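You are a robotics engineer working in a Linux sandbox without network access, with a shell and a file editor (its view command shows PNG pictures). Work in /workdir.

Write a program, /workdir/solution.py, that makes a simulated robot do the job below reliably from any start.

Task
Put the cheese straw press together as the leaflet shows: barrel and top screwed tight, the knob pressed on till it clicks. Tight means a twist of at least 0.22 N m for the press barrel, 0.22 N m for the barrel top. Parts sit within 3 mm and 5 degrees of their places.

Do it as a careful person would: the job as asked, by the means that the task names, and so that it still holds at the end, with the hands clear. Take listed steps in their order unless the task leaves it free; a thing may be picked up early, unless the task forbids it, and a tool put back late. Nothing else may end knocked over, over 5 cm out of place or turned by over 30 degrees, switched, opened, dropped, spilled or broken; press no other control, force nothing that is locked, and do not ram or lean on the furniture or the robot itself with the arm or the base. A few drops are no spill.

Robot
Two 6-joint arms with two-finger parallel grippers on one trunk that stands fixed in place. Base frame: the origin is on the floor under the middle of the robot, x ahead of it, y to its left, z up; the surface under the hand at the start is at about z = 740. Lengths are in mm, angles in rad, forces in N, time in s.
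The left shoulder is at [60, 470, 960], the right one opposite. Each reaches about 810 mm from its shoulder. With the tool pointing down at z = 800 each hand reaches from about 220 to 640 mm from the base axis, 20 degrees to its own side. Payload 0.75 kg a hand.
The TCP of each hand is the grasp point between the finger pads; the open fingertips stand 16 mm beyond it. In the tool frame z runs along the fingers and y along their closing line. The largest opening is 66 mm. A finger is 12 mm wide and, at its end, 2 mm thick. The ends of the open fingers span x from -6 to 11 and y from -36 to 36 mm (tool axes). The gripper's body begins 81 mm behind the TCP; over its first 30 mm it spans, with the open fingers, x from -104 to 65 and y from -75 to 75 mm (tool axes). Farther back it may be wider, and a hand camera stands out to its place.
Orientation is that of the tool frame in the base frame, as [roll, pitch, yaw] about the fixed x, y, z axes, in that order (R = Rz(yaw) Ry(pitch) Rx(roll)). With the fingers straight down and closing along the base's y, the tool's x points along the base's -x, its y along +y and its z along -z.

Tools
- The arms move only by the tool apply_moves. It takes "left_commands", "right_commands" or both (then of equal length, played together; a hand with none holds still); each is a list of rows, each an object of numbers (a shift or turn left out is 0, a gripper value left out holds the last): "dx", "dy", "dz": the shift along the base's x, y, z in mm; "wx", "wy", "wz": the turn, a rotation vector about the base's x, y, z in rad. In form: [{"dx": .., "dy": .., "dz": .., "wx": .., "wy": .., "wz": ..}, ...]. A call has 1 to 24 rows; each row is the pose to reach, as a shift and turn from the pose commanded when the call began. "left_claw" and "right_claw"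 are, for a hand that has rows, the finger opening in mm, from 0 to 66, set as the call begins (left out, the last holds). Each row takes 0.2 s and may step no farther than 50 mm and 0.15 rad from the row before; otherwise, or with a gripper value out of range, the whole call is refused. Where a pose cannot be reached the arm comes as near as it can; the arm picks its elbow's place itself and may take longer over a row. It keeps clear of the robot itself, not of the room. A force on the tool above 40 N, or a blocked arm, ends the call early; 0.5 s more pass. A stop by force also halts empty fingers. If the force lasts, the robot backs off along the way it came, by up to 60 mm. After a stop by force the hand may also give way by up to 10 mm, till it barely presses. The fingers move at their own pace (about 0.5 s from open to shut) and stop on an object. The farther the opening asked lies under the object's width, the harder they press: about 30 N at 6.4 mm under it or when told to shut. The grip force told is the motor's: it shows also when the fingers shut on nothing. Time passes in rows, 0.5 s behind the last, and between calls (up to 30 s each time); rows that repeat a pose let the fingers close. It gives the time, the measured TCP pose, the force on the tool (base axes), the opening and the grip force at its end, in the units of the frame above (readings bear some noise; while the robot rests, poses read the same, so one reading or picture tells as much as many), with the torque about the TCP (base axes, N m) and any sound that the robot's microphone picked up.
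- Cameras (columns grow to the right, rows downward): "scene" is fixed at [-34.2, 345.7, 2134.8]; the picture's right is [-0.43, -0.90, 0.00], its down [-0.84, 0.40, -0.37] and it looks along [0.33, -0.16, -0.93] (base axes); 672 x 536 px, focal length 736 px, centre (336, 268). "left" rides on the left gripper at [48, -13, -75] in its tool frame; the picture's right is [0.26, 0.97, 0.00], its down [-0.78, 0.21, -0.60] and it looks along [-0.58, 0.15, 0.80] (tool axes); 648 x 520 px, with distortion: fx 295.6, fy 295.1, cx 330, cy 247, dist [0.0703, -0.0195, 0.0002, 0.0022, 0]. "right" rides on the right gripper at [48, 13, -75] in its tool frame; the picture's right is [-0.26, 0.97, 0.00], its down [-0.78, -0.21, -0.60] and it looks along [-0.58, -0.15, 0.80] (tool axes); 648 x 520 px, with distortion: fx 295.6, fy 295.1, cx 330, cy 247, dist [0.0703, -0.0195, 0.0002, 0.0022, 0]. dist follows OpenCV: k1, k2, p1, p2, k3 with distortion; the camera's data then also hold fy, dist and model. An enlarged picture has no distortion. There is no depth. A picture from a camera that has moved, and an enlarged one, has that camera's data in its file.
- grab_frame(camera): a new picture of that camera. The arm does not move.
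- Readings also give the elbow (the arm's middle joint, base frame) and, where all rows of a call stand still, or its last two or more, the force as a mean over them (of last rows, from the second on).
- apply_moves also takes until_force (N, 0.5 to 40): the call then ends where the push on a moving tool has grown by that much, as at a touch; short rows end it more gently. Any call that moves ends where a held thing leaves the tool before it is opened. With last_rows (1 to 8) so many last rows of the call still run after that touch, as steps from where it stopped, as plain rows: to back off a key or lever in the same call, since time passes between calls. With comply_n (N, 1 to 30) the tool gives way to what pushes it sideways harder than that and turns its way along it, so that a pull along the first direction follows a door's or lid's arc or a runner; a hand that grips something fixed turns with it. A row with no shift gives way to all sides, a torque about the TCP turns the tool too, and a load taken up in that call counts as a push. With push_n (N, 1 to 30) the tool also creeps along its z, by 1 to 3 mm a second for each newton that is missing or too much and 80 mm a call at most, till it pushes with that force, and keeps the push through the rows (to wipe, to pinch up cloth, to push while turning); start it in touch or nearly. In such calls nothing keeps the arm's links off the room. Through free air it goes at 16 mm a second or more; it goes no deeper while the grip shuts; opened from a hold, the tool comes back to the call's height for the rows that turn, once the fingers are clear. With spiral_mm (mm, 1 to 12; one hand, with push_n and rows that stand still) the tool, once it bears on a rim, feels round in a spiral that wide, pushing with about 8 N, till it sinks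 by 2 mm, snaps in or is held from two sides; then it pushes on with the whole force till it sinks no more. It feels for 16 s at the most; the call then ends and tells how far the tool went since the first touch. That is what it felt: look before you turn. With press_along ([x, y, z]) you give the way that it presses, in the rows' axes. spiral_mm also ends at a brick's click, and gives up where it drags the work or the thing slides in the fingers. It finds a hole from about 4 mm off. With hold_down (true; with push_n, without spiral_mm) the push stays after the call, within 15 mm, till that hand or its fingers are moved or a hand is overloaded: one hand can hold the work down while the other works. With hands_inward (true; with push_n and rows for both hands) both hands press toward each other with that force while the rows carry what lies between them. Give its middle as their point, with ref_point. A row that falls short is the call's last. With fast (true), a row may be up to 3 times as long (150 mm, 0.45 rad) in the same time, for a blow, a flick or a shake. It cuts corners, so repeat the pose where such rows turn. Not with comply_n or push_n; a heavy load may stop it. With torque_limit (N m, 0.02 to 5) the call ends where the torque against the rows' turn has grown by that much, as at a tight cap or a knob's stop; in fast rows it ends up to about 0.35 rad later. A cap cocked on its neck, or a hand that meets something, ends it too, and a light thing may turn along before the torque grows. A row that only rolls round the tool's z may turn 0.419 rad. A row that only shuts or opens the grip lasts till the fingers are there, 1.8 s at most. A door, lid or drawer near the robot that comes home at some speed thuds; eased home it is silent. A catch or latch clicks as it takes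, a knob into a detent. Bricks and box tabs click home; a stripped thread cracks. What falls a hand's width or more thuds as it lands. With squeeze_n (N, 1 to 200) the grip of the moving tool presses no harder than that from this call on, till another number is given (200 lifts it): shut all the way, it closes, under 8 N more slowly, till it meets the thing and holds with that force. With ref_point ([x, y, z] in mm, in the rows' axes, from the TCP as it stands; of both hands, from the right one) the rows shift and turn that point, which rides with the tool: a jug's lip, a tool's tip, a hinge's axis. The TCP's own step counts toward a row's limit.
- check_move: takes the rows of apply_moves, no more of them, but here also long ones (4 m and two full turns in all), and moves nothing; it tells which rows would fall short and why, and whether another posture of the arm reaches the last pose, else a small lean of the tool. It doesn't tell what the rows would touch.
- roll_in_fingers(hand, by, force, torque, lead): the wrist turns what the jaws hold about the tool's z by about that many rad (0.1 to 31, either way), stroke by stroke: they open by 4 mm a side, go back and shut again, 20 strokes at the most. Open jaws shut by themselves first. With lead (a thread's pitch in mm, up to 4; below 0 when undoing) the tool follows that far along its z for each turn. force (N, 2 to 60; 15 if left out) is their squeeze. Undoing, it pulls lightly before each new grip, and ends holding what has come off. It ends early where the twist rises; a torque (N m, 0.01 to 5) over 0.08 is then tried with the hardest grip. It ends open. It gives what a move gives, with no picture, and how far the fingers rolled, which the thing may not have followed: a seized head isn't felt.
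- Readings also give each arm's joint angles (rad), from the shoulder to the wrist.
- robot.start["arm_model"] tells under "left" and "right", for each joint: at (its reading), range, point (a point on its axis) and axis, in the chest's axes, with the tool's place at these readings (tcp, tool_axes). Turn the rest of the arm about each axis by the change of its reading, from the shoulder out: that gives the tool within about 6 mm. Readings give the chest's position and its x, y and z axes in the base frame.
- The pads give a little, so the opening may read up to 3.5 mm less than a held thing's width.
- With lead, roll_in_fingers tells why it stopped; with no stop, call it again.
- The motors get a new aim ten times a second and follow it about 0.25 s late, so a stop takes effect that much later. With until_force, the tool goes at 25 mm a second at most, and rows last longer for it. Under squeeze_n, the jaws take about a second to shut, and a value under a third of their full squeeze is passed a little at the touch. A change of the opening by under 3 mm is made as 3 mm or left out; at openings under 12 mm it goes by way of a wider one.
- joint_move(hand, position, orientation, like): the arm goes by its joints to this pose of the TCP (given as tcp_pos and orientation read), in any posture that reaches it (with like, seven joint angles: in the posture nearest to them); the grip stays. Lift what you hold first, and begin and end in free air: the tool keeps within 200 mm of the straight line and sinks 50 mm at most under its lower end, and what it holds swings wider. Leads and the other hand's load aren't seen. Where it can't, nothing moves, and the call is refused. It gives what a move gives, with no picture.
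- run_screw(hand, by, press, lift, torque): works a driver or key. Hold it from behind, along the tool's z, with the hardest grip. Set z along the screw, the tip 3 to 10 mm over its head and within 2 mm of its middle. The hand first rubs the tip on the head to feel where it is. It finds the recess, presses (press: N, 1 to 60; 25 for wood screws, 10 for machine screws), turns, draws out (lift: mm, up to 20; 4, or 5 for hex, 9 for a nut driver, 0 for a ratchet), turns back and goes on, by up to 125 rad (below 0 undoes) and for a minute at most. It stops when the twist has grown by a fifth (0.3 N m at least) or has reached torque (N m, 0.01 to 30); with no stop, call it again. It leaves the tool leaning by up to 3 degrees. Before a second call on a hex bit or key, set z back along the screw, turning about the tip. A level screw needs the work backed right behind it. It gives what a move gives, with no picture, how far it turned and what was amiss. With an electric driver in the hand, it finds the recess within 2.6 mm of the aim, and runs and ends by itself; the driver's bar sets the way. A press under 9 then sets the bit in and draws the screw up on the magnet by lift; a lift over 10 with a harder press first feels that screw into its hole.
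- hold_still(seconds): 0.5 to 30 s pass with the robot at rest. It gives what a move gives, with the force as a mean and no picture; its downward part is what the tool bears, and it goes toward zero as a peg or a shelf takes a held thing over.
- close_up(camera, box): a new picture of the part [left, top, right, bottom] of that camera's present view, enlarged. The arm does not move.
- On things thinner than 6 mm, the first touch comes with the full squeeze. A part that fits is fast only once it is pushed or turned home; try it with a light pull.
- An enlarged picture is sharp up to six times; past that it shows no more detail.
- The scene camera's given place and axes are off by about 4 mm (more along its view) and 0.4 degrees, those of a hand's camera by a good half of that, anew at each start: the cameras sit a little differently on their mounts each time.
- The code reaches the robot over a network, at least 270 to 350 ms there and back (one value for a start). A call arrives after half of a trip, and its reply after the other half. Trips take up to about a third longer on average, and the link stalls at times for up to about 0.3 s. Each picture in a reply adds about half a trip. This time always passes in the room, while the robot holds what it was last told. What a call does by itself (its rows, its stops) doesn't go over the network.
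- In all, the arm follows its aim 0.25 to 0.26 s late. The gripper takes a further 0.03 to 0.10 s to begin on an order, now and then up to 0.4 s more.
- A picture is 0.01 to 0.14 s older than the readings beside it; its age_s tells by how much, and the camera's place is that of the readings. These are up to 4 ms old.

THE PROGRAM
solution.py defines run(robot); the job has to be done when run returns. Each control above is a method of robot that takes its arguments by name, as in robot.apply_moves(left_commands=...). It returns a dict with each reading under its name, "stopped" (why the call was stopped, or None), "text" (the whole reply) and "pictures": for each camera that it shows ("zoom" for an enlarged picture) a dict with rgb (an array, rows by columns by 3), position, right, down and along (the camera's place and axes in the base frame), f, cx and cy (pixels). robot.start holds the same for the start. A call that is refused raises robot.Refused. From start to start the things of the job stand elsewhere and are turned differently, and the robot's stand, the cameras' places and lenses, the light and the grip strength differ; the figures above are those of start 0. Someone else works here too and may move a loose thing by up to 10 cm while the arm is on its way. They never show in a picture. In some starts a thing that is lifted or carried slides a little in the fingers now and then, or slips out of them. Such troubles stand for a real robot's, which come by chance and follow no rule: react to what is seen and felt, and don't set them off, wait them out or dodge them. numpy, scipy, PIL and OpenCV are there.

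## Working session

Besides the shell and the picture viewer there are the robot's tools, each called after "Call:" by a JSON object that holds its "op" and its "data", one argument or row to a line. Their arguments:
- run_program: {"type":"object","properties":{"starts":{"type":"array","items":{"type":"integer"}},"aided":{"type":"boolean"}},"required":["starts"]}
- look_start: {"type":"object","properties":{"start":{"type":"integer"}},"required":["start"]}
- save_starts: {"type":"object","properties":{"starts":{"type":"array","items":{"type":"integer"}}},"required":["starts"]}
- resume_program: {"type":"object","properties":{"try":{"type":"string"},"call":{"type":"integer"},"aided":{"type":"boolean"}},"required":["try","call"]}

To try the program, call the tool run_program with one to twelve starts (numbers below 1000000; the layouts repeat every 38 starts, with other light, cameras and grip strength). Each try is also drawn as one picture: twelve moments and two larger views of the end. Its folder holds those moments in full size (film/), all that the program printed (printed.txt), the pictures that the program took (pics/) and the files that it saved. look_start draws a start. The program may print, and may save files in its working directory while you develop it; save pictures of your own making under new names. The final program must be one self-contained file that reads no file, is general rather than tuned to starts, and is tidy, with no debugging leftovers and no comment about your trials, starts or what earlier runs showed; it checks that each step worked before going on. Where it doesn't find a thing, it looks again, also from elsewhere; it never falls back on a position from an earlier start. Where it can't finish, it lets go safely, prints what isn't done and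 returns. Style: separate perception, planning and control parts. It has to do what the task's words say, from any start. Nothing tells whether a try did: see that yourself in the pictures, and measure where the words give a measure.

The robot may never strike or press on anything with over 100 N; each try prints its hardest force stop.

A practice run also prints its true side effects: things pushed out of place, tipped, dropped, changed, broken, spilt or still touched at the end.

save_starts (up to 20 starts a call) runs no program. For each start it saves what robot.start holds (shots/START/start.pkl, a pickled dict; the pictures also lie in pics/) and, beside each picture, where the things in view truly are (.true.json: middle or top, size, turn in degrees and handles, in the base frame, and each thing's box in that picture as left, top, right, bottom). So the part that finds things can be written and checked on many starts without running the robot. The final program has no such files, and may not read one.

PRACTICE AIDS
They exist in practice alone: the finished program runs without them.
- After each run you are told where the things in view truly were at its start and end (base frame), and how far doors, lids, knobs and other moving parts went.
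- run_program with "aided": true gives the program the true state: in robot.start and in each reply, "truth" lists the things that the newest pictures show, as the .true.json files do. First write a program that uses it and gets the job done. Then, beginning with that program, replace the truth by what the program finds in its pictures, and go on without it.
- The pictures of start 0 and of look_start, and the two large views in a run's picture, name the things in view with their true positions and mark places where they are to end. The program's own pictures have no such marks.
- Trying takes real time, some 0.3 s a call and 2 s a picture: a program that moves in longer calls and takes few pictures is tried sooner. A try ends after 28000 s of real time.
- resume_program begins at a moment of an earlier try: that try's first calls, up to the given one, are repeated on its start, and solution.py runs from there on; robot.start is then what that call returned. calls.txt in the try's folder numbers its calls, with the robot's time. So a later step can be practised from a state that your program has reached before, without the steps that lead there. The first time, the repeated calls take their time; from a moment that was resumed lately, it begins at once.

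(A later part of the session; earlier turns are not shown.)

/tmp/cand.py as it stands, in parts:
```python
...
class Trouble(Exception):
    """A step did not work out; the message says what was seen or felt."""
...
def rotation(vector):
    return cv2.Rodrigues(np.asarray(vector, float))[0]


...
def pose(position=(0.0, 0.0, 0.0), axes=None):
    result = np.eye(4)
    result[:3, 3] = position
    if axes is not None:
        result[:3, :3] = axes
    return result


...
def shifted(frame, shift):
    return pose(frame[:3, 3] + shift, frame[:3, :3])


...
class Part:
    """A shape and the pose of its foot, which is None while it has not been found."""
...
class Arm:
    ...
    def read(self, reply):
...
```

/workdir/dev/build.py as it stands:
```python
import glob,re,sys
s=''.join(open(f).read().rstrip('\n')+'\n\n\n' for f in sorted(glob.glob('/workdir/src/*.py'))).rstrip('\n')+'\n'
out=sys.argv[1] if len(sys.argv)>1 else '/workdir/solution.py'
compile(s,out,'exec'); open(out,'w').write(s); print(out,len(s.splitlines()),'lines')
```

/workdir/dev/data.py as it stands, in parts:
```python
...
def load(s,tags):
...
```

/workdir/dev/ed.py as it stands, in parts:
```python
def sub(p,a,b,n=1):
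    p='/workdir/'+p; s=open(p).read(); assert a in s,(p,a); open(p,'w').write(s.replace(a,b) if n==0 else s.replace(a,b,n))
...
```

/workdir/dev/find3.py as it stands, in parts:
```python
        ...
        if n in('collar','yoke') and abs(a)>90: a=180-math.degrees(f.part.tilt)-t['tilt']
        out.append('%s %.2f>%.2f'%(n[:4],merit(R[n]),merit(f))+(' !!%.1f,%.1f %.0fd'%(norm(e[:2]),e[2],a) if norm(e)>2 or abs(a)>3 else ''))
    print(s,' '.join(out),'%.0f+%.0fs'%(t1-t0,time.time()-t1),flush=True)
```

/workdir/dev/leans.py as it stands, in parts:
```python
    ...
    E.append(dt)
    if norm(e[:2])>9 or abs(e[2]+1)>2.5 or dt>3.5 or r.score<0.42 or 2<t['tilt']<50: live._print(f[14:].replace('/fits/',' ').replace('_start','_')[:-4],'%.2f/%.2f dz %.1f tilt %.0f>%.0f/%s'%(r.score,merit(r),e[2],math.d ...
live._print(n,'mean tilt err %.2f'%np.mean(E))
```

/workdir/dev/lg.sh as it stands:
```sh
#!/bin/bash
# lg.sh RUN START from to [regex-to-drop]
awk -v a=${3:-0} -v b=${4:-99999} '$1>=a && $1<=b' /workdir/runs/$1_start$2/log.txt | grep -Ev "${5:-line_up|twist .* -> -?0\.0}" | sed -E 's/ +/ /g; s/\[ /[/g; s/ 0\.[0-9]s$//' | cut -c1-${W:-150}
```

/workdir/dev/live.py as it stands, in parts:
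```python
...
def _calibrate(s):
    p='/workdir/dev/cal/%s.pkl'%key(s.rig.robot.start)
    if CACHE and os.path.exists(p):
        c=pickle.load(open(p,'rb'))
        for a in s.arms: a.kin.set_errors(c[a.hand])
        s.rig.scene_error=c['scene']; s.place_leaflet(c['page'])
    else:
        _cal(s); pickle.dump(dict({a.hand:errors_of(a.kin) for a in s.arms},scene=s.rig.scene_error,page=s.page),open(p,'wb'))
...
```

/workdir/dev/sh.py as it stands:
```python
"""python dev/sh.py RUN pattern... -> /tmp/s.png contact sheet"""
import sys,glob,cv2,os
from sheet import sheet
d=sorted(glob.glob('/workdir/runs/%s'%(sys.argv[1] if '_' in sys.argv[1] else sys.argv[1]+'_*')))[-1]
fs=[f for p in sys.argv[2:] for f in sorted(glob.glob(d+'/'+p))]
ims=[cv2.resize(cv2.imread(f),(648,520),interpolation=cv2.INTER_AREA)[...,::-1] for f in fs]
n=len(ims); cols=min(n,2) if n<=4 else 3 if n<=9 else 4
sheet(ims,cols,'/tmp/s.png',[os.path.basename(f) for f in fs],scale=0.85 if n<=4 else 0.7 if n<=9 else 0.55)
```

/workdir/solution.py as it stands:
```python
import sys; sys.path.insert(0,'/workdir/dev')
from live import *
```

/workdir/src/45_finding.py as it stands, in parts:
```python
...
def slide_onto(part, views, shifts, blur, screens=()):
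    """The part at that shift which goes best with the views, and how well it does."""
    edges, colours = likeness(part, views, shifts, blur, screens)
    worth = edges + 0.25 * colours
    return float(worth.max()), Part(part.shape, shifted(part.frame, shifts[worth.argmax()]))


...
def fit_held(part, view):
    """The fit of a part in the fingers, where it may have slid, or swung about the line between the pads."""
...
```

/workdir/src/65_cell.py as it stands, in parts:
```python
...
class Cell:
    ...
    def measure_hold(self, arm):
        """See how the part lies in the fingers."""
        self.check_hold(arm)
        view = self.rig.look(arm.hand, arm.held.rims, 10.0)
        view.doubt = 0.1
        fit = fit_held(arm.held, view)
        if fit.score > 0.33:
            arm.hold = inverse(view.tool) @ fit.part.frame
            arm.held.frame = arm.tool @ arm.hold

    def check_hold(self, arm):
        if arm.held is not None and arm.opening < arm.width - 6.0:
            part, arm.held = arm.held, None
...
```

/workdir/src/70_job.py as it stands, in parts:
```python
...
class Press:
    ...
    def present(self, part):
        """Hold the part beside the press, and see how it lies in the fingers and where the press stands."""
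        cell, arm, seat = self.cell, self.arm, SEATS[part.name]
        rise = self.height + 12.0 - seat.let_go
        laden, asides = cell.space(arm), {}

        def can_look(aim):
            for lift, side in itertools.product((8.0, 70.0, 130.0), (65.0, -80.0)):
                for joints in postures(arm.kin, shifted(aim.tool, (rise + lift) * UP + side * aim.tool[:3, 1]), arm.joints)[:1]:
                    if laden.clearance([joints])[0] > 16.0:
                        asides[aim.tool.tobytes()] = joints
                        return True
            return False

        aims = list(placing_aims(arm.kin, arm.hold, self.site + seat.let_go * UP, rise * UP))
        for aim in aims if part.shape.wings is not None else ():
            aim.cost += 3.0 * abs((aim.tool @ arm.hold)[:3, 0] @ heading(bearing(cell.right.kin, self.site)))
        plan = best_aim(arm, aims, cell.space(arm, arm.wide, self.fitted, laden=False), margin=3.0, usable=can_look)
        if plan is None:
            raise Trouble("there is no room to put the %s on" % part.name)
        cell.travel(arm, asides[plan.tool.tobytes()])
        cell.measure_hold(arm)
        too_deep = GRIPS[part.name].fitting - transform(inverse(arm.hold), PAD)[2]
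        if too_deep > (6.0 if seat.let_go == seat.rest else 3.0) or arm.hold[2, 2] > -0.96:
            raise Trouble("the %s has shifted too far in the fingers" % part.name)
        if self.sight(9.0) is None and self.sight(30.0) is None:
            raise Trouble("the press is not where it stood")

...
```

```bash
cd /workdir; cp /tmp/cand.py solution.py; cp /tmp/cand.py dev/built_062.py; W=170 dev/lg.sh 061 159 1235 1300 'xxx'; echo; W=170 dev/lg.sh 061 72 715 800 'xxx'
```

```text
1236 #555 advance left z 901 [0.4 -0.4 -0.8] [2.] F [1.1 -1.1 8.9] Mz 0.04 op 24.9
1242 #559 fit_upright top 0.71/0.71 [431.6 143. 862. ] err [-3.4 4. -0.5] tilt 0.0/0
1242 #559 fit_upright top 0.78/0.78 [431.6 143. 862. ] err [-3.4 4. -0.5] tilt 0.0/0
1242 #559 fit_on_axis collar 0.72/0.72 [431.6 143.4 879.8] err [-4.5 3.4 -0.2] tilt 0.8/0
1242 #559 >>> The collar is in place.
1242 #559 plan_fitting_grasp knob None
1242 #559 plan_moving_grasp knob left 3.3 [0.8 22. 0. ] [0.5 0.9 1.2 0.7 0.3 -0.9]
1246 #561 refit knob 0.81/0.81 [657.1 63.4 738.9] err [-2.9 4.5 -1.1] tilt 0.2/0
1246 #561 plan_moving_grasp knob left 2.9 [0.8 22. 0. ] [0.5 0.9 1.2 0.7 0.3 -0.9]
1254 #564 line_up left [-0.1 0.6 0.8] F [-6.7 3.7 2.3] Mz 0.06 op 55.8
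1254 #565 still knob True 0.80 [-0.1 0. -0.3]
1257 #566 advance left z 769 [-0.1 0.4 -0.6] [] F [-7.6 4.3 2.5] Mz 0.07 op 55.8
1258 #567 grip left True 38.4 39.8 N 27.0
1261 #568 stand
1261 #569 fit_held knob 0.75/0.75 [656.8 65.4 782.9] err [-3. 4.2 -1.1] tilt 0.9/1
1261 #569 hold left [-1.6 -0.3 21.2] lean 45.5
1267 #571 fit_held knob 0.76/0.76 [491.4 285.7 784.1] err [-6.4 3.7 -1.9] tilt 0.7/1
1267 #571 hold left [-1.4 -0.4 21.2] lean 45.6
1269 #572 line_up left [-1.4 -0. -0.8] F [-6.9 1.1 1.3] Mz -0.04 op 38.4
1271 #573 advance left z 788 [0.9 0.5 -0.8] [] F [-7.2 1.4 1.3] Mz -0.01 op 38.4
1273 #574 advance left z 777 [0.4 0.4 0. ] [] F [1.4 -0.5 1.1] Mz -0.04 op 38.4
1275 #575 advance left z 768 [-1. 0.4 0.2] [1.5] F [-7.4 1.7 6.1] Mz -0.02 op 38.4
1279 #577 >>> Trouble with the knob: the left hand has met something.
1279 #577 recover
1288 #582 fit_upright top 0.77/0.77 [431.6 142.8 861.9] err [-3.4 3.8 -0.6] tilt 0.0/0
1288 #582 fit_upright top 0.76/0.76 [431.6 142.8 861.9] err [-3.4 3.8 -0.6] tilt 0.0/0
1288 #582 fit_upright top 0.76/0.76 [431.6 142.8 861.9] err [-3.4 3.8 -0.6] tilt 0.0/0
1288 #582 fit_on_axis knob 0.15/0.07 [432.4 145.3 909. ] err [-67.4 -137.7 169. ] tilt 0.8/0
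1288 #582 plan_fitting_grasp knob left 0.5 [0. 25. 0.] [0.4 0.6 1.5 -0. 1. 0. ]
1292 #584 refit knob 0.82/0.82 [494.4 286.8 738.7] err [-5.7 3.8 -1.3] tilt 0.3/0
1292 #584 plan_fitting_grasp knob left 0.1 [0. 25. 0.] [0.4 0.5 1.5 -0. 1. 0. ]

 718 #312 fit_held plunger 0.66/0.66 [292.7 83.2 781.8] err [-0.1 -4.4 0.7] tilt 1.8/1
 718 #312 hold right [2.8 -2.2 58.4] lean 78.2
 721 #313 line_up right [-0.8 -0.5 0.1] F [-2.7 -4.1 2.2] Mz 0.01 op 8.6
 723 #314 advance right z 822 [-0.7 -0. -1.2] [] F [-2.8 -4.2 2.6] Mz -0.01 op 8.6
 725 #315 advance right z 811 [-0.2 0.4 -0.8] [] F [-2.8 -2.9 2.5] Mz -0.03 op 8.6
 727 #316 advance right z 802 [0.5 1.6 2. ] [1.5] F [-2.6 -3.6 4.3] Mz -0.05 op 8.6
 729 #317 advance right z 802 [0.6 1.6 1.8] [4.] F [-2.7 -4.5 7.9] Mz -0.07 op 8.6
 732 #319 plan_fitting_grasp plunger left 1.1 [0. 130. 0.] [1. 0.4 1.5 -0. 1.3 -0.1]
 736 #320 joint_move right [-0. 0.1 0. 1.9 -0.6 0.2 0.3]
 747 #324 refit plunger 0.82/0.82 [293.6 89.5 739.3] err [-0.3 -1.4 -0.7] tilt 0.1/0
 747 #324 plan_fitting_grasp plunger left 0.1 [0. 130. 0.] [1. 0.4 1.5 -0. 1.3 -0.1]
 750 #325 line_up left [0.4 -0.7 0.6] F [0.4 -0.8 1.7] Mz 0.06 op 25.8
 750 #326 still plunger True 0.76 [0.4 -0.3 0. ]
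 753 #327 advance left z 878 [0.2 0.2 0.1] [] F [0.2 -1.3 1.9] Mz 0.02 op 25.8
 755 #328 grip left True 8.6 10.0 N 33.0
 761 #331 fit_held plunger 0.20/0.20 [372.1 273.9 958.1] err [-28.9 32.6 54.6] tilt 58.0/4
 761 #331 hold left [-0.2 0. 129.8] lean 0.0
 761 #332 fit_upright barrel 0.65/0.65 [411.7 145.7 762.1] err [0.7 -2.3 -2.9] tilt 0.0/0
 767 #334 >>> Trouble with the plunger: the left hand has met something.
 767 #334 recover
 773 #337 stand
 773 #338 fit_held plunger 0.69/0.69 [411.8 144.3 938.4] err [1.2 -1.8 -2.6] tilt 1.0/1
 773 #338 hold left [-0.1 0.2 150.3] lean 2.9
 777 #340 fit_held plunger 0.77/0.77 [524.8 247.1 783. ] err [0.8 -2.2 -1. ] tilt 0.2/0
 777 #340 hold left [1.3 0.4 148.4] lean 2.4
 780 #341 line_up left [-0.5 -0.7 -1.2] F [1.5 -0.3 1.4] Mz 0.00 op 8.7
 782 #342 advance left z 917 [-0.7 -0.4 -1.4] [] F [0.9 -0.4 1.5] Mz -0.02 op 8.7
 784 #343 advance left z 906 [0. -0.6 -2. ] [] F [1.6 -0.5 1.6] Mz 0.00 op 8.7
 785 #344 advance left z 897 [1.1 -1.2 0.6] [1.5] F [2.6 -1. 11.1] Mz 0.05 op 8.7
 792 #348 fit_upright barrel 0.62/0.62 [412. 146. 762.5] err [1. -1.9 -2.5] tilt 0.1/0
 792 #348 fit_upright barrel 0.64/0.64 [411.9 146.1 762.7] err [0.9 -1.9 -2.3] tilt 0.0/0
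 792 #348 fit_on_axis plunger 0.23/0.13 [411.4 144.9 752.8] err [-114.8 -103. 12.8] tilt 0.2/0
 792 #348 plan_fitting_grasp plunger left 0.2 [0. 130. 0.] [0.5 0.6 1. -0. 1.5 -0.1]
 795 #350 refit plunger 0.77/0.77 [526.4 245.4 739.3] err [0.3 -2.6 -0.7] tilt 0.1/0
 795 #350 plan_fitting_grasp plunger left 0.1 [0. 130. 0.] [0.5 0.6 1. -0. 1.5 -0.1]
 798 #351 line_up left [-0. -0.4 -1.7] F [1.3 -0.7 1.9] Mz 0.00 op 25.8
 798 #352 still plunger True 0.77 [0.1 0.1 0.3]
```

```bash
cd /workdir; grep -n "^def fit_held" -A28 src/45_finding.py; grep -n "^def slide_onto" -A28 src/4*.py; grep -h "fit_held" runs/0[56]*/log.txt runs/04[789]*/log.txt | awk '{split($5,a,"/"); if (a[1]<0.45) print}' | cut -c1-130; grep -h "fit_held" runs/0[56]*/log.txt runs/04[789]*/log.txt | wc -l; cat dev/helds.py | head -40; python dev/sh.py 061_start72 'f331*' 'f338*'
```

```text
367:def fit_held(part, view):
368-    """The fit of a part in the fingers, where it may have slid, or swung about the line between the pads."""
369-    def worth(each):
370-        return each.score - min(0.15, 0.012 * norm(each.part.middle - part.middle) + 0.2 * angle_between(
371-            each.part.frame[:3, 2], part.frame[:3, 2]))
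372-
373-    axes, pad = view.tool[:3, :3], transform(view.tool, PAD)
374-    spread = pose_spread([2.0, 0.7, 2.0], [0.015, 0.05], 0.03, axes)
375-    fit = Fit(part, [view], spread, pivot=pad).settle(ROUGH_REACHES[4:])
376-    if fit.score < 0.55:
377-        length, axis = 12.0 + 0.2 * part.shape.height, part.frame[:3, 2]
378-        shifts = table_grid(0.0, (-12.0, -length), (12.1, length), 1.5).reshape(-1, 3)[:, :2] @ [np.cross(axes[:, 1], axis), axis]
379-        for swings, tries in ((np.linspace(-0.2, 0.2, 9), 9), (np.linspace(-1.3, 1.3, 45), 3)):
380-            guesses = [slide_onto(Part(part.shape, pose(pad, rotation(axes[:, 1] * swing)) @ shifted(part.frame, -pad)),
381-                                  [view], shifts, 1.0) for swing in swings]
382-            for _, guess in sorted(guesses, key=lambda guess: -guess[0])[:tries]:
383-                other = Fit(guess, [view], spread, pivot=pad).settle(ROUGH_REACHES[4:])
384-                if other.seen > 0.3 * fit.seen and worth(other) > worth(fit):
385-                    fit = other
386-            if fit.score > 0.45:
387-                break
388-    return finished(fit)
389-
390-
391-def least_seen(views, world, hint, tried):
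392-    """The place on the table where another look is most needed, near a hint if there is one."""
393-    grid = table_grid(TABLE_Z + 15.0, world.table_low + 30.0, (760.0, world.table_high[1] - 30.0), 20.0)
394-    seen = np.zeros(grid.shape[:2], np.float32)
395-    for view in views:
src/45_finding.py:181:def slide_onto(part, views, shifts, blur, screens=()):
src/45_finding.py-182-    """The part at that shift which goes best with the views, and how well it does."""
src/45_finding.py-183-    edges, colours = likeness(part, views, shifts, blur, screens)
src/45_finding.py-184-    worth = edges + 0.25 * colours
src/45_finding.py-185-    return float(worth.max()), Part(part.shape, shifted(part.frame, shifts[worth.argmax()]))
src/45_finding.py-186-
src/45_finding.py-187-
src/45_finding.py-188-def merit(fit):
src/45_finding.py-189-    """How sure a fit is, from 0 to about 1, by its edges and its colour."""
src/45_finding.py-190-    colour = likeness(fit.part, fit.views, np.zeros((1, 3)), 1.0, fit.screens)[1][0]
src/45_finding.py-191-    needed = 0.25 if fit.part.shape.colour == "steel" else 0.6
src/45_finding.py-192-    return fit.score * (0.4 + 0.6 * min(1.0, colour / needed))
src/45_finding.py-193-
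src/45_finding.py-194-
src/45_finding.py-195-def unlike(guesses, least, count):
src/45_finding.py-196-    """The best few of some (worth, part, floor) guesses that are turned differently or lie on other floors."""
src/45_finding.py-197-    chosen = []
src/45_finding.py-198-    for worth, part, floor in sorted(guesses, key=lambda guess: -guess[0]):
src/45_finding.py-199-        if worth >= least and all(floor != other or norm(difference(rival.frame, part.frame)[3:]) > 0.5
src/45_finding.py-200-                                  for _, rival, other in chosen):
src/45_finding.py-201-            chosen.append((worth, part, floor))
src/45_finding.py-202-    return chosen[:count]
src/45_finding.py-203-
src/45_finding.py-204-
src/45_finding.py-205-def fits_at(shape, spot, tilts, views, world, screens=()):
src/45_finding.py-206-    """Fits of a part near a spot, from the most promising ways for it to lie flat or to lean on a board."""
src/45_finding.py-207-    around = spot + np.array(list(itertools.product((-1.0, 0.0, 1.0), repeat=3))) * [0.6 * shape.size, 0.6 * shape.size, 10.0]
src/45_finding.py-208-    views = best_views(views, around, 5)
src/45_finding.py-209-    reach = 9.0 if shape.height < 100.0 and shape.wings is None else 24.0
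 685 #308 fit_held plunger 0.43/0.28 [630.4 -58.7 804. ] err [ 8.6 28.1 -7.1] tilt 101.4/96 0.4s
 693 #311 fit_held plunger 0.37/0.18 [ 351.5 -238.8  803.8] err [ 36.7 -37.7  -7.4] tilt 92.3/87 0.4s
1437 #768 fit_held collar 0.43/0.38 [418.1 235.7 938.3] err [-0.2 -0.9 -3. ] tilt 15.1/26 0.2s
 761 #331 fit_held plunger 0.20/0.20 [372.1 273.9 958.1] err [-28.9  32.6  54.6] tilt 58.0/4 0.2s
1210
from live import *
import live
fs=sorted(f for f in glob.glob('/workdir/runs/0[2-9]*/fits/*fit_held*.pkl') if int(f.split('/')[3][:3])>=27)[int(sys.argv[1])::2]; n=0
for f in fs:
    name,a,k,tr=pickle.load(open(f,'rb')); t=(tr or {}).get(a[0].name)
    if t is None: continue
    r=fit_held(*a,**k); n+=1; e=r.part.middle-t['centre']; dt=math.degrees(r.part.tilt)-t['tilt']
    if norm(e)>8.5 or abs(e[2])>4.5 or (abs(dt)>5 and abs(dt)<170) or r.score<0.4: live._print(f[14:],'%.2f'%r.score,e,'prior',a[0].middle-t['centre'],'tilt %.0f/%.0f/%s'%(math.degrees(a[0].tilt),math.degrees(r.part.tilt),t['tilt']))
live._print(n)
```

View /tmp/s.png

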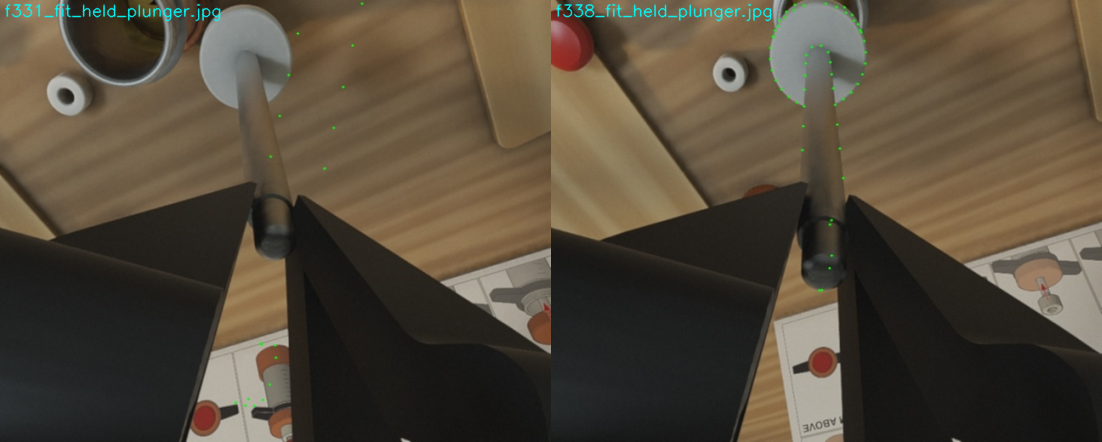

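```bash
cd /workdir; python - <<'E'
import sys; sys.path.insert(0,'dev')
from ed import sub
sub('src/45_finding.py','''"""The fit of a part in the fingers, where it may have slid, or swung about the line between the pads."""''','''"""The fit of a part in the fingers, where it may have slid, swung about the line between the pads or lean on one."""''')
sub('src/45_finding.py','''        for swings, tries in ((np.linspace(-0.2, 0.2, 9), 9), (np.linspace(-1.3, 1.3, 45), 3)):
            guesses = [slide_onto(Part(part.shape, pose(pad, rotation(axes[:, 1] * swing)) @ shifted(part.frame, -pad)),
                                  [view], shifts, 1.0) for swing in swings]
''','''        small, large = np.linspace(-0.2, 0.2, 9), np.linspace(-1.3, 1.3, 45)
        for leans, swings, tries in (((0.0,), small, 9), ((-0.08, -0.04, 0.04, 0.08), small, 6), ((0.0,), large, 3)):
            guesses = [slide_onto(Part(part.shape, pose(pad, rotation(axes[:, :2] @ turn)) @ shifted(part.frame, -pad)),
                                  [view], shifts, 1.0) for turn in itertools.product(leans, swings)]
''')
sub('src/65_cell.py','''        """See how the part lies in the fingers."""''','''        """See how the part lies in the fingers; tells whether that could be made out."""''')
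sub('src/65_cell.py','''            arm.held.frame = arm.tool @ arm.hold

    def check_hold''','''            arm.held.frame = arm.tool @ arm.hold
        return fit.score > 0.33

    def check_hold''')
sub('src/70_job.py','''        cell.measure_hold(arm)
        too_deep''','''        if not cell.measure_hold(arm):
            raise Trouble("it is not clear how the %s lies in the fingers" % part.name)
        too_deep''')
E
cat > dev/helds2.py <<'E'
import sys; sys.path.insert(0,'/workdir/dev')
from live import *
import live
old={}; exec(open('/workdir/dev/built_062.py').read(),old)
src=open('/workdir/dev/built_062.py').read(); i=src.index('def fit_held'); j=src.index('def least_seen')
exec(src[i:j].replace('def fit_held','def fit_held_old'),live.__dict__)
fs=sorted(f for f in glob.glob('/workdir/runs/0[2-9]*/fits/*fit_held*.pkl') if int(f.split('/')[3][:3])>=39)[int(sys.argv[1])::2]; n=0; low=1
for f in fs:
    try: name,a,k,tr=pickle.load(open(f,'rb'))
    except Exception: continue
    t=(tr or {}).get(a[0].name)
    if t is None: continue
    r=fit_held(*a,**k); n+=1; low=min(low,r.score)
    if r.score<0.7:
        o=live.fit_held_old(*a,**k)
        if abs(o.score-r.score)>0.005 or r.score<0.42: live._print(f[14:],'%.2f>%.2f'%(o.score,r.score),o.part.middle-t['centre'],r.part.middle-t['centre'],'tilt %.0f>%.0f/%s'%(math.degrees(o.part.tilt),math.degrees(r.part.tilt),t['tilt']))
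live._print(n,low)
E
(OMP_NUM_THREADS=1 timeout 500 python dev/helds2.py 0 > /tmp/a0.txt 2>&1 & OMP_NUM_THREADS=1 timeout 500 python dev/helds2.py 1 > /tmp/a1.txt 2>&1; wait); cat /tmp/a0.txt /tmp/a1.txt
```

```text
039_start48/fits/246_fit_held_plunger.pkl 0.36>0.36 [10.1 24.3 -2.7] [10.1 24.3 -2.7] tilt 98>98/96
042_start86/fits/282_fit_held_plunger.pkl 0.32>0.32 [ 7.9 25.5 -2.1] [ 7.9 25.5 -2.1] tilt 97>97/96
050_start124/fits/311_fit_held_plunger.pkl 0.34>0.34 [ 36.5 -37.8  -6.9] [ 36.5 -37.8  -6.9] tilt 92>92/87
820 0.3184868860717039
039_start39/fits/186_fit_held_plunger.pkl 0.38>0.38 [ 3.7  0.5 42.8] [ 3.7  0.5 42.8] tilt 108>108/76
061_start72/fits/331_fit_held_plunger.pkl 0.22>0.70 [-28.9  32.8  54.7] [ 0.9 -1.  -0.5] tilt 58>5/4
820 0.3841647768378756
```

```bash
cd /workdir; python dev/build.py; python dev/unused.py solution.py; cp solution.py dev/built_062.py; rm -rf dev/src_062; cp -r src dev/src_062; python -c "import solution"; grep -n "open(\|truth\|pickle\|/workdir" solution.py; sed -n 1,40p solution.py
```

```text
/workdir/solution.py 3035 lines
long []
1506:def way_into_the_open(space, joints):
1524:    head, tail = way_into_the_open(space, begin), way_into_the_open(space, end)
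"""Assemble the cheese straw press with two arms.

The file has four parts: geometry and models, perception, planning and control, followed by the
job itself.  Lengths are in mm, angles in rad, and poses are 4 x 4 matrices in the base frame.
"""
import contextlib
import functools
import itertools
import math

import cv2
import numpy as np
from scipy.spatial.distance import cdist

cv2.setNumThreads(1)

HANDS = ("left", "right")
UP = np.array([0.0, 0.0, 1.0])
TABLE_Z = 739.0


class Trouble(Exception):
    """A step did not work out; the message says what was seen or felt."""


class Refusal(Trouble):
    """The robot has turned a call down, so nothing has moved."""


# ======================================================================================
# Geometry
# ======================================================================================

def norm(v):
    return math.sqrt(float(np.dot(v, v)))


def unit(v):
    v = np.asarray(v, float)
    return v / max(norm(v), 1e-12)
```

Call:
{"op": "run_program", "data": {
  "starts": [228,232,236,240,244,248,252,257,261,265]
}}

```text
start 228: the program ran to its end; ended at 1283 s after 581 calls; force stops 0; side effects: none; picture: runs/062_start228/film.png
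truly, at the start (base frame, mm): press foot ring middle [461.0, 155.0, 758.0], turned -87.0 degrees; star die middle [545.0, 423.0, 756.0], turned -83.0 degrees; plunger middle [382.0, -104.0, 832.0], turned -62.0 degrees; finger yoke middle [393.0, 593.0, 755.0], turned 165.0 degrees; stop collar middle [383.0, 134.0, 749.0], turned -165.0 degrees; press barrel middle [573.0, 252.0, 795.0], turned -56.0 degrees; barrel top middle [392.0, 252.0, 748.0], turned 139.0 degrees; palm knob middle [569.0, -10.0, 765.0], turned -165.0 degrees; maple board middle [450.0, -100.0, 745.0], turned -92.0 degrees; maple board middle [459.0, 514.0, 745.0], turned -74.0 degrees
truly, at the end (base frame, mm): press foot ring middle [448.0, 160.0, 758.0], turned -144.0 degrees; star die middle [449.0, 160.0, 759.0], turned -107.0 degrees; plunger middle [448.0, 160.0, 837.0], turned 41.0 degrees; finger yoke middle [448.0, 160.0, 858.0], turned 145.0 degrees; stop collar middle [448.0, 160.0, 889.0], turned -13.0 degrees; press barrel middle [448.0, 160.0, 820.0], turned -135.0 degrees; barrel top middle [448.0, 160.0, 871.0], turned -8.0 degrees; palm knob middle [448.0, 160.0, 923.0], turned -25.0 degrees; maple board middle [459.0, 514.0, 745.0], turned -74.0 degrees
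The ring is in place.
Trouble with the die: the left hand was stopped: stopped in row 18 (left hand): the held thing left the tool; the commanded pose is now the measured one.
The die is in place.
The barrel is tight at 0.37 N m.
The barrel is in place.
The plunger is in place.
The yoke does not go in; trying again.
The yoke is in place.
The top is tight at 0.36 N m.
The top is in place.
The collar is in place.
The knob is in place.
The press is put together.

start 232: the program ran to its end; ended at 1186 s after 542 calls; force stops 0; side effects: none; picture: runs/062_start232/film.png
truly, at the start (base frame, mm): press foot ring middle [413.0, 281.0, 758.0], turned -96.0 degrees; star die middle [487.0, 584.0, 756.0], turned 141.0 degrees; plunger middle [372.0, -275.0, 753.0], turned 161.0 degrees; finger yoke middle [523.0, 299.0, 745.0], turned 59.0 degrees; stop collar middle [476.0, -163.0, 759.0], turned -10.0 degrees; press barrel middle [297.0, 514.0, 805.0], turned -170.0 degrees; barrel top middle [315.0, -28.0, 758.0], turned 50.0 degrees; palm knob middle [506.0, 31.0, 765.0], turned 88.0 degrees; maple board middle [382.0, -25.0, 745.0], turned -101.0 degrees; leaflet middle [744.0, 226.0, 873.0], turned -94.0 degrees; maple board middle [432.0, 548.0, 745.0], turned -86.0 degrees
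truly, at the end (base frame, mm): press foot ring middle [407.0, 172.0, 758.0], turned -173.0 degrees; finger yoke middle [407.0, 172.0, 858.0], turned -17.0 degrees; stop collar middle [407.0, 172.0, 889.0], turned 31.0 degrees; press barrel middle [407.0, 172.0, 820.0], turned 69.0 degrees; barrel top middle [407.0, 172.0, 871.0], turned 54.0 degrees; palm knob middle [407.0, 172.0, 923.0], turned -58.0 degrees; maple board middle [432.0, 548.0, 745.0], turned -86.0 degrees
The ring is in place.
The die is in place.
The barrel is tight at 0.33 N m.
The barrel is in place.
The plunger is in place.
The yoke is in place.
The top is tight at 0.35 N m.
The top is in place.
The collar is in place.
The knob is in place.
The press is put together.

start 236: the program ran to its end; ended at 1205 s after 538 calls; force stops 0; side effects: none; picture: runs/062_start236/film.png
truly, at the start (base frame, mm): press foot ring middle [446.0, 182.0, 758.0], turned -113.0 degrees; star die middle [311.0, 81.0, 746.0], turned -104.0 degrees; plunger middle [416.0, 105.0, 772.0], turned -6.0 degrees; finger yoke middle [523.0, 488.0, 755.0], turned -139.0 degrees; stop collar middle [531.0, 113.0, 749.0], turned -157.0 degrees; press barrel middle [324.0, 397.0, 805.0], turned -34.0 degrees; barrel top middle [553.0, -32.0, 754.0], turned 77.0 degrees; palm knob middle [332.0, -224.0, 765.0], turned 53.0 degrees; maple board middle [415.0, -141.0, 745.0], turned -107.0 degrees; maple board middle [437.0, 417.0, 745.0], turned -104.0 degrees
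truly, at the end (base frame, mm): press foot ring middle [410.0, 180.0, 758.0], turned -178.0 degrees; star die middle [410.0, 180.0, 759.0], turned -149.0 degrees; plunger middle [410.0, 180.0, 837.0], turned 43.0 degrees; finger yoke middle [410.0, 179.0, 858.0], turned 140.0 degrees; stop collar middle [410.0, 180.0, 889.0], turned 50.0 degrees; press barrel middle [410.0, 180.0, 820.0], turned -128.0 degrees; barrel top middle [410.0, 180.0, 871.0], turned 163.0 degrees; palm knob middle [410.0, 180.0, 923.0], turned 103.0 degrees; maple board middle [437.0, 417.0, 745.0], turned -104.0 degrees
The ring is in place.
The die is in place.
The barrel is tight at 0.42 N m.
The barrel is in place.
The plunger is in place.
The yoke is in place.
The top is tight at 0.37 N m.
The top is in place.
The collar is in place.
The knob is in place.
The press is put together.

start 240: the program ran to its end; ended at 1215 s after 573 calls; force stops 0; side effects: none; picture: runs/062_start240/film.png
truly, at the start (base frame, mm): press foot ring middle [435.0, 97.0, 758.0], turned -90.0 degrees; star die middle [531.0, 338.0, 756.0], turned -107.0 degrees; plunger middle [457.0, 3.0, 822.0], turned -17.0 degrees; finger yoke middle [471.0, 184.0, 745.0], turned 5.0 degrees; stop collar middle [417.0, -145.0, 759.0], turned 160.0 degrees; press barrel middle [321.0, 434.0, 805.0], turned 111.0 degrees; barrel top middle [551.0, 84.0, 748.0], turned -176.0 degrees; palm knob middle [502.0, -205.0, 765.0], turned -37.0 degrees; maple board middle [415.0, -209.0, 745.0], turned -80.0 degrees; maple board middle [397.0, 419.0, 745.0], turned -89.0 degrees
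truly, at the end (base frame, mm): press foot ring middle [377.0, 115.0, 758.0], turned -144.0 degrees; star die middle [377.0, 115.0, 759.0], turned 141.0 degrees; plunger middle [377.0, 116.0, 837.0], turned -17.0 degrees; finger yoke middle [377.0, 115.0, 858.0], turned -29.0 degrees; stop collar middle [377.0, 116.0, 889.0], turned -130.0 degrees; press barrel middle [377.0, 115.0, 820.0], turned -14.0 degrees; barrel top middle [377.0, 115.0, 871.0], turned 63.0 degrees; palm knob middle [377.0, 116.0, 923.0], turned 43.0 degrees; maple board middle [397.0, 419.0, 745.0], turned -89.0 degrees
The ring is in place.
The die is in place.
The barrel is tight at 0.34 N m.
The barrel is in place.
The plunger is in place.
The yoke is in place.
The top is tight at 0.36 N m.
The top is in place.
The collar is in place.
The knob is in place.
The press is put together.

start 244: the program ran to its end; ended at 1372 s after 619 calls; force stops 0; side effects: none; picture: runs/062_start244/film.png
truly, at the start (base frame, mm): press foot ring middle [426.0, 109.0, 758.0], turned -91.0 degrees; star die middle [517.0, 214.0, 746.0], turned -31.0 degrees; plunger middle [466.0, -213.0, 832.0], turned -64.0 degrees; finger yoke middle [395.0, 554.0, 753.0], turned -11.0 degrees; stop collar middle [593.0, -258.0, 752.0], turned -88.0 degrees; press barrel middle [595.0, 289.0, 766.0], turned 87.0 degrees; barrel top middle [360.0, 32.0, 748.0], turned 176.0 degrees; palm knob middle [307.0, -91.0, 765.0], turned -145.0 degrees; maple board middle [420.0, -169.0, 745.0], turned -90.0 degrees; maple board middle [365.0, 423.0, 745.0], turned -93.0 degrees
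truly, at the end (base frame, mm): press foot ring middle [401.0, 114.0, 758.0], turned -170.0 degrees; star die middle [401.0, 114.0, 759.0], turned -102.0 degrees; finger yoke middle [402.0, 114.0, 858.0], turned -22.0 degrees; stop collar middle [401.0, 114.0, 889.0], turned -109.0 degrees; press barrel middle [401.0, 114.0, 820.0], turned -5.0 degrees; barrel top middle [401.0, 114.0, 871.0], turned 174.0 degrees; palm knob middle [402.0, 114.0, 923.0], turned -119.0 degrees; maple board middle [365.0, 423.0, 745.0], turned -93.0 degrees
The ring is in place.
Trouble with the die: the fingers shut to 0 mm on the die.
The die is in place.
The barrel is tight at 0.33 N m.
The barrel is in place.
The plunger is in place.
The yoke is in place.
The top is tight at 0.35 N m.
The top is in place.
The collar is in place.
The knob is in place.
The press is put together.

start 248: the program ran to its end; ended at 1284 s after 590 calls; force stops 0; side effects: none; picture: runs/062_start248/film.png
truly, at the start (base frame, mm): press foot ring middle [462.0, 151.0, 758.0], turned -108.0 degrees; star die middle [361.0, 96.0, 746.0], turned -100.0 degrees; plunger middle [490.0, -161.0, 832.0], turned 63.0 degrees; finger yoke middle [484.0, 549.0, 755.0], turned 80.0 degrees; stop collar middle [406.0, -32.0, 759.0], turned 166.0 degrees; press barrel middle [411.0, 364.0, 805.0], turned -57.0 degrees; barrel top middle [547.0, -59.0, 758.0], turned -48.0 degrees; palm knob middle [357.0, -158.0, 765.0], turned 95.0 degrees; maple board middle [435.0, -142.0, 745.0], turned -98.0 degrees
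truly, at the end (base frame, mm): press foot ring middle [446.0, 168.0, 758.0], turned -174.0 degrees; plunger middle [447.0, 168.0, 837.0], turned 108.0 degrees; finger yoke middle [446.0, 169.0, 858.0], turned -41.0 degrees; stop collar middle [446.0, 168.0, 889.0], turned -127.0 degrees; press barrel middle [446.0, 168.0, 820.0], turned -152.0 degrees; barrel top middle [446.0, 168.0, 871.0], turned -16.0 degrees; palm knob middle [447.0, 168.0, 923.0], turned 158.0 degrees; maple board middle [458.0, 480.0, 745.0], turned -89.0 degrees
The ring is in place.
The die is in place.
The barrel is tight at 0.33 N m.
The barrel is in place.
The plunger is in place.
The yoke is in place.
The top is tight at 0.42 N m.
The top is in place.
The collar is in place.
The knob is in place.
The press is put together.

start 252: the program ran to its end; ended at 1300 s after 605 calls; force stops 0; side effects: none; picture: runs/062_start252/film.png
truly, at the start (base frame, mm): press foot ring middle [430.0, 123.0, 758.0], turned -94.0 degrees; star die middle [342.0, 152.0, 746.0], turned -39.0 degrees; plunger middle [457.0, -16.0, 822.0], turned 114.0 degrees; finger yoke middle [432.0, 544.0, 755.0], turned -154.0 degrees; stop collar middle [297.0, 12.0, 749.0], turned -101.0 degrees; press barrel middle [534.0, 375.0, 805.0], turned 47.0 degrees; barrel top middle [513.0, 89.0, 748.0], turned -176.0 degrees; palm knob middle [480.0, -226.0, 765.0], turned -72.0 degrees; maple board middle [407.0, 415.0, 745.0], turned -80.0 degrees; maple board middle [385.0, -161.0, 745.0], turned -96.0 degrees; leaflet middle [738.0, 130.0, 873.0], turned -91.0 degrees
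truly, at the end (base frame, mm): press foot ring middle [367.0, 163.0, 758.0], turned 122.0 degrees; star die middle [367.0, 163.0, 759.0], turned -125.0 degrees; plunger middle [367.0, 163.0, 837.0], turned 125.0 degrees; finger yoke middle [368.0, 163.0, 858.0], turned 159.0 degrees; stop collar middle [367.0, 163.0, 889.0], turned -81.0 degrees; press barrel middle [367.0, 163.0, 820.0], turned -69.0 degrees; barrel top middle [367.0, 163.0, 871.0], turned 26.0 degrees; palm knob middle [367.0, 163.0, 923.0], turned 8.0 degrees; maple board middle [407.0, 415.0, 745.0], turned -80.0 degrees
The ring is in place.
Trouble with the die: the press is not where it stood.
The die is in place.
The barrel is tight at 0.34 N m.
The barrel is in place.
The plunger is in place.
The yoke is in place.
The top is tight at 0.40 N m.
The top is in place.
The collar is in place.
The knob is in place.
The press is put together.

start 257: the program ran to its end; ended at 1127 s after 502 calls; force stops 0; side effects: none; picture: runs/062_start257/film.png
truly, at the start (base frame, mm): press foot ring middle [453.0, 149.0, 758.0], turned -62.0 degrees; star die middle [463.0, 547.0, 756.0], turned -165.0 degrees; plunger middle [605.0, 90.0, 822.0], turned 79.0 degrees; finger yoke middle [357.0, 588.0, 755.0], turned -70.0 degrees; stop collar middle [313.0, 50.0, 749.0], turned 46.0 degrees; press barrel middle [551.0, 409.0, 805.0], turned 177.0 degrees; barrel top middle [548.0, 14.0, 757.0], turned 91.0 degrees; palm knob middle [320.0, 128.0, 755.0], turned 34.0 degrees; maple board middle [456.0, -114.0, 745.0], turned -92.0 degrees
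truly, at the end (base frame, mm): press foot ring middle [444.0, 153.0, 758.0], turned -117.0 degrees; plunger middle [445.0, 153.0, 837.0], turned -166.0 degrees; finger yoke middle [445.0, 152.0, 858.0], turned -39.0 degrees; stop collar middle [444.0, 153.0, 889.0], turned 66.0 degrees; press barrel middle [444.0, 153.0, 820.0], turned 84.0 degrees; barrel top middle [444.0, 153.0, 871.0], turned 158.0 degrees; palm knob middle [445.0, 153.0, 923.0], turned 100.0 degrees; maple board middle [468.0, 469.0, 745.0], turned -89.0 degrees
The ring is in place.
The die is in place.
The barrel is tight at 0.34 N m.
The barrel is in place.
The plunger is in place.
The yoke is in place.
The top is tight at 0.38 N m.
The top is in place.
The collar is in place.
The knob is in place.
The press is put together.

start 261: the program ran to its end; ended at 1192 s after 554 calls; force stops 0; side effects: none; picture: runs/062_start261/film.png
truly, at the start (base frame, mm): press foot ring middle [449.0, 215.0, 758.0], turned -105.0 degrees; star die middle [280.0, 239.0, 746.0], turned 166.0 degrees; plunger middle [512.0, -207.0, 832.0], turned 44.0 degrees; finger yoke middle [316.0, 498.0, 755.0], turned -180.0 degrees; stop collar middle [294.0, -97.0, 759.0], turned 32.0 degrees; press barrel middle [480.0, 318.0, 795.0], turned 164.0 degrees; barrel top middle [495.0, -13.0, 758.0], turned 179.0 degrees; palm knob middle [357.0, -7.0, 765.0], turned -142.0 degrees; maple board middle [405.0, -106.0, 745.0], turned -79.0 degrees; maple board middle [368.0, 487.0, 745.0], turned -90.0 degrees
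truly, at the end (base frame, mm): press foot ring middle [409.0, 177.0, 758.0], turned -175.0 degrees; star die middle [410.0, 177.0, 759.0], turned 112.0 degrees; plunger middle [409.0, 177.0, 837.0], turned 124.0 degrees; finger yoke middle [409.0, 177.0, 858.0], turned 136.0 degrees; stop collar middle [409.0, 177.0, 889.0], turned 105.0 degrees; press barrel middle [409.0, 177.0, 820.0], turned 74.0 degrees; barrel top middle [409.0, 177.0, 871.0], turned -78.0 degrees; palm knob middle [409.0, 177.0, 923.0], turned -125.0 degrees; maple board middle [368.0, 487.0, 745.0], turned -90.0 degrees
The ring is in place.
The die is in place.
The barrel is tight at 0.33 N m.
The barrel is in place.
The plunger is in place.
The yoke is in place.
The top is tight at 0.35 N m.
The top is in place.
The collar is in place.
The knob is in place.
The press is put together.

start 265: the program ran to its end; ended at 1345 s after 592 calls; force stops 0; side effects: none; picture: runs/062_start265/film.png
truly, at the start (base frame, mm): press foot ring middle [534.0, 140.0, 758.0], turned -60.0 degrees; star die middle [514.0, 377.0, 756.0], turned -71.0 degrees; plunger middle [354.0, -194.0, 832.0], turned -128.0 degrees; finger yoke middle [386.0, 175.0, 745.0], turned -52.0 degrees; stop collar middle [590.0, -247.0, 759.0], turned -85.0 degrees; press barrel middle [615.0, 545.0, 805.0], turned -94.0 degrees; barrel top middle [431.0, 17.0, 748.0], turned 50.0 degrees; palm knob middle [586.0, -111.0, 765.0], turned 41.0 degrees; maple board middle [468.0, -156.0, 745.0], turned -90.0 degrees
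truly, at the end (base frame, mm): press foot ring middle [340.0, 95.0, 758.0], turned -153.0 degrees; star die middle [340.0, 95.0, 759.0], turned 173.0 degrees; finger yoke middle [340.0, 96.0, 858.0], turned 145.0 degrees; stop collar middle [340.0, 95.0, 889.0], turned -13.0 degrees; press barrel middle [340.0, 95.0, 820.0], turned 123.0 degrees; barrel top middle [340.0, 95.0, 871.0], turned 15.0 degrees; palm knob middle [340.0, 95.0, 923.0], turned 18.0 degrees; maple board middle [503.0, 437.0, 745.0], turned -91.0 degrees
The ring is in place.
The die is in place.
The barrel is tight at 0.48 N m.
The barrel is in place.
The plunger is in place.
The yoke is in place.
The top is tight at 0.36 N m.
The top is in place.
The collar is in place.
The knob is in place.
The press is put together.
```

```bash
cd /workdir; cmp solution.py runs/062_start228/solution.py && echo same; ls runs/062_start228/film; python - <<'E'
import cv2, numpy as np
ims=[]
for s in (228,232,236,240,244,248,252,257,261,265):
    im=cv2.imread('runs/062_start%d/film.png'%s)[600:1000,70:570].copy()
    cv2.putText(im,str(s),(5,22),0,0.8,(0,255,255),2); ims.append(im)
ims+= [ims[0]*0]*2
cv2.imwrite('/tmp/s.png',np.vstack([np.hstack(ims[i:i+4]) for i in range(0,12,4)]))
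rows=[]
import glob,os
for s in (228,244,252):
    fs=[f for f in sorted(glob.glob('runs/062_start%d/pics/*.png'%s))]
    k=max(i for i,f in enumerate(fs[:45]) if 'left' in f)
    sel=fs[k+1:k+25]; t=[]
    for f in sel:
        im=cv2.resize(cv2.imread(f),(200,160)); cv2.putText(im,'%d %s'%(s,os.path.basename(f)[:-4]),(3,12),0,0.4,(0,255,255),1); t.append(im)
    rows+= [np.hstack(t[i:i+8]) for i in range(0,24,8)]
cv2.imwrite('/tmp/t.png',np.vstack(rows))
E
```

```text
same
00_0s.png
01_45s.png
02_90s.png
03_147s.png
04_233s.png
05_325s.png
06_446s.png
07_614s.png
08_801s.png
09_989s.png
10_1156s.png
11_1283s.png
```

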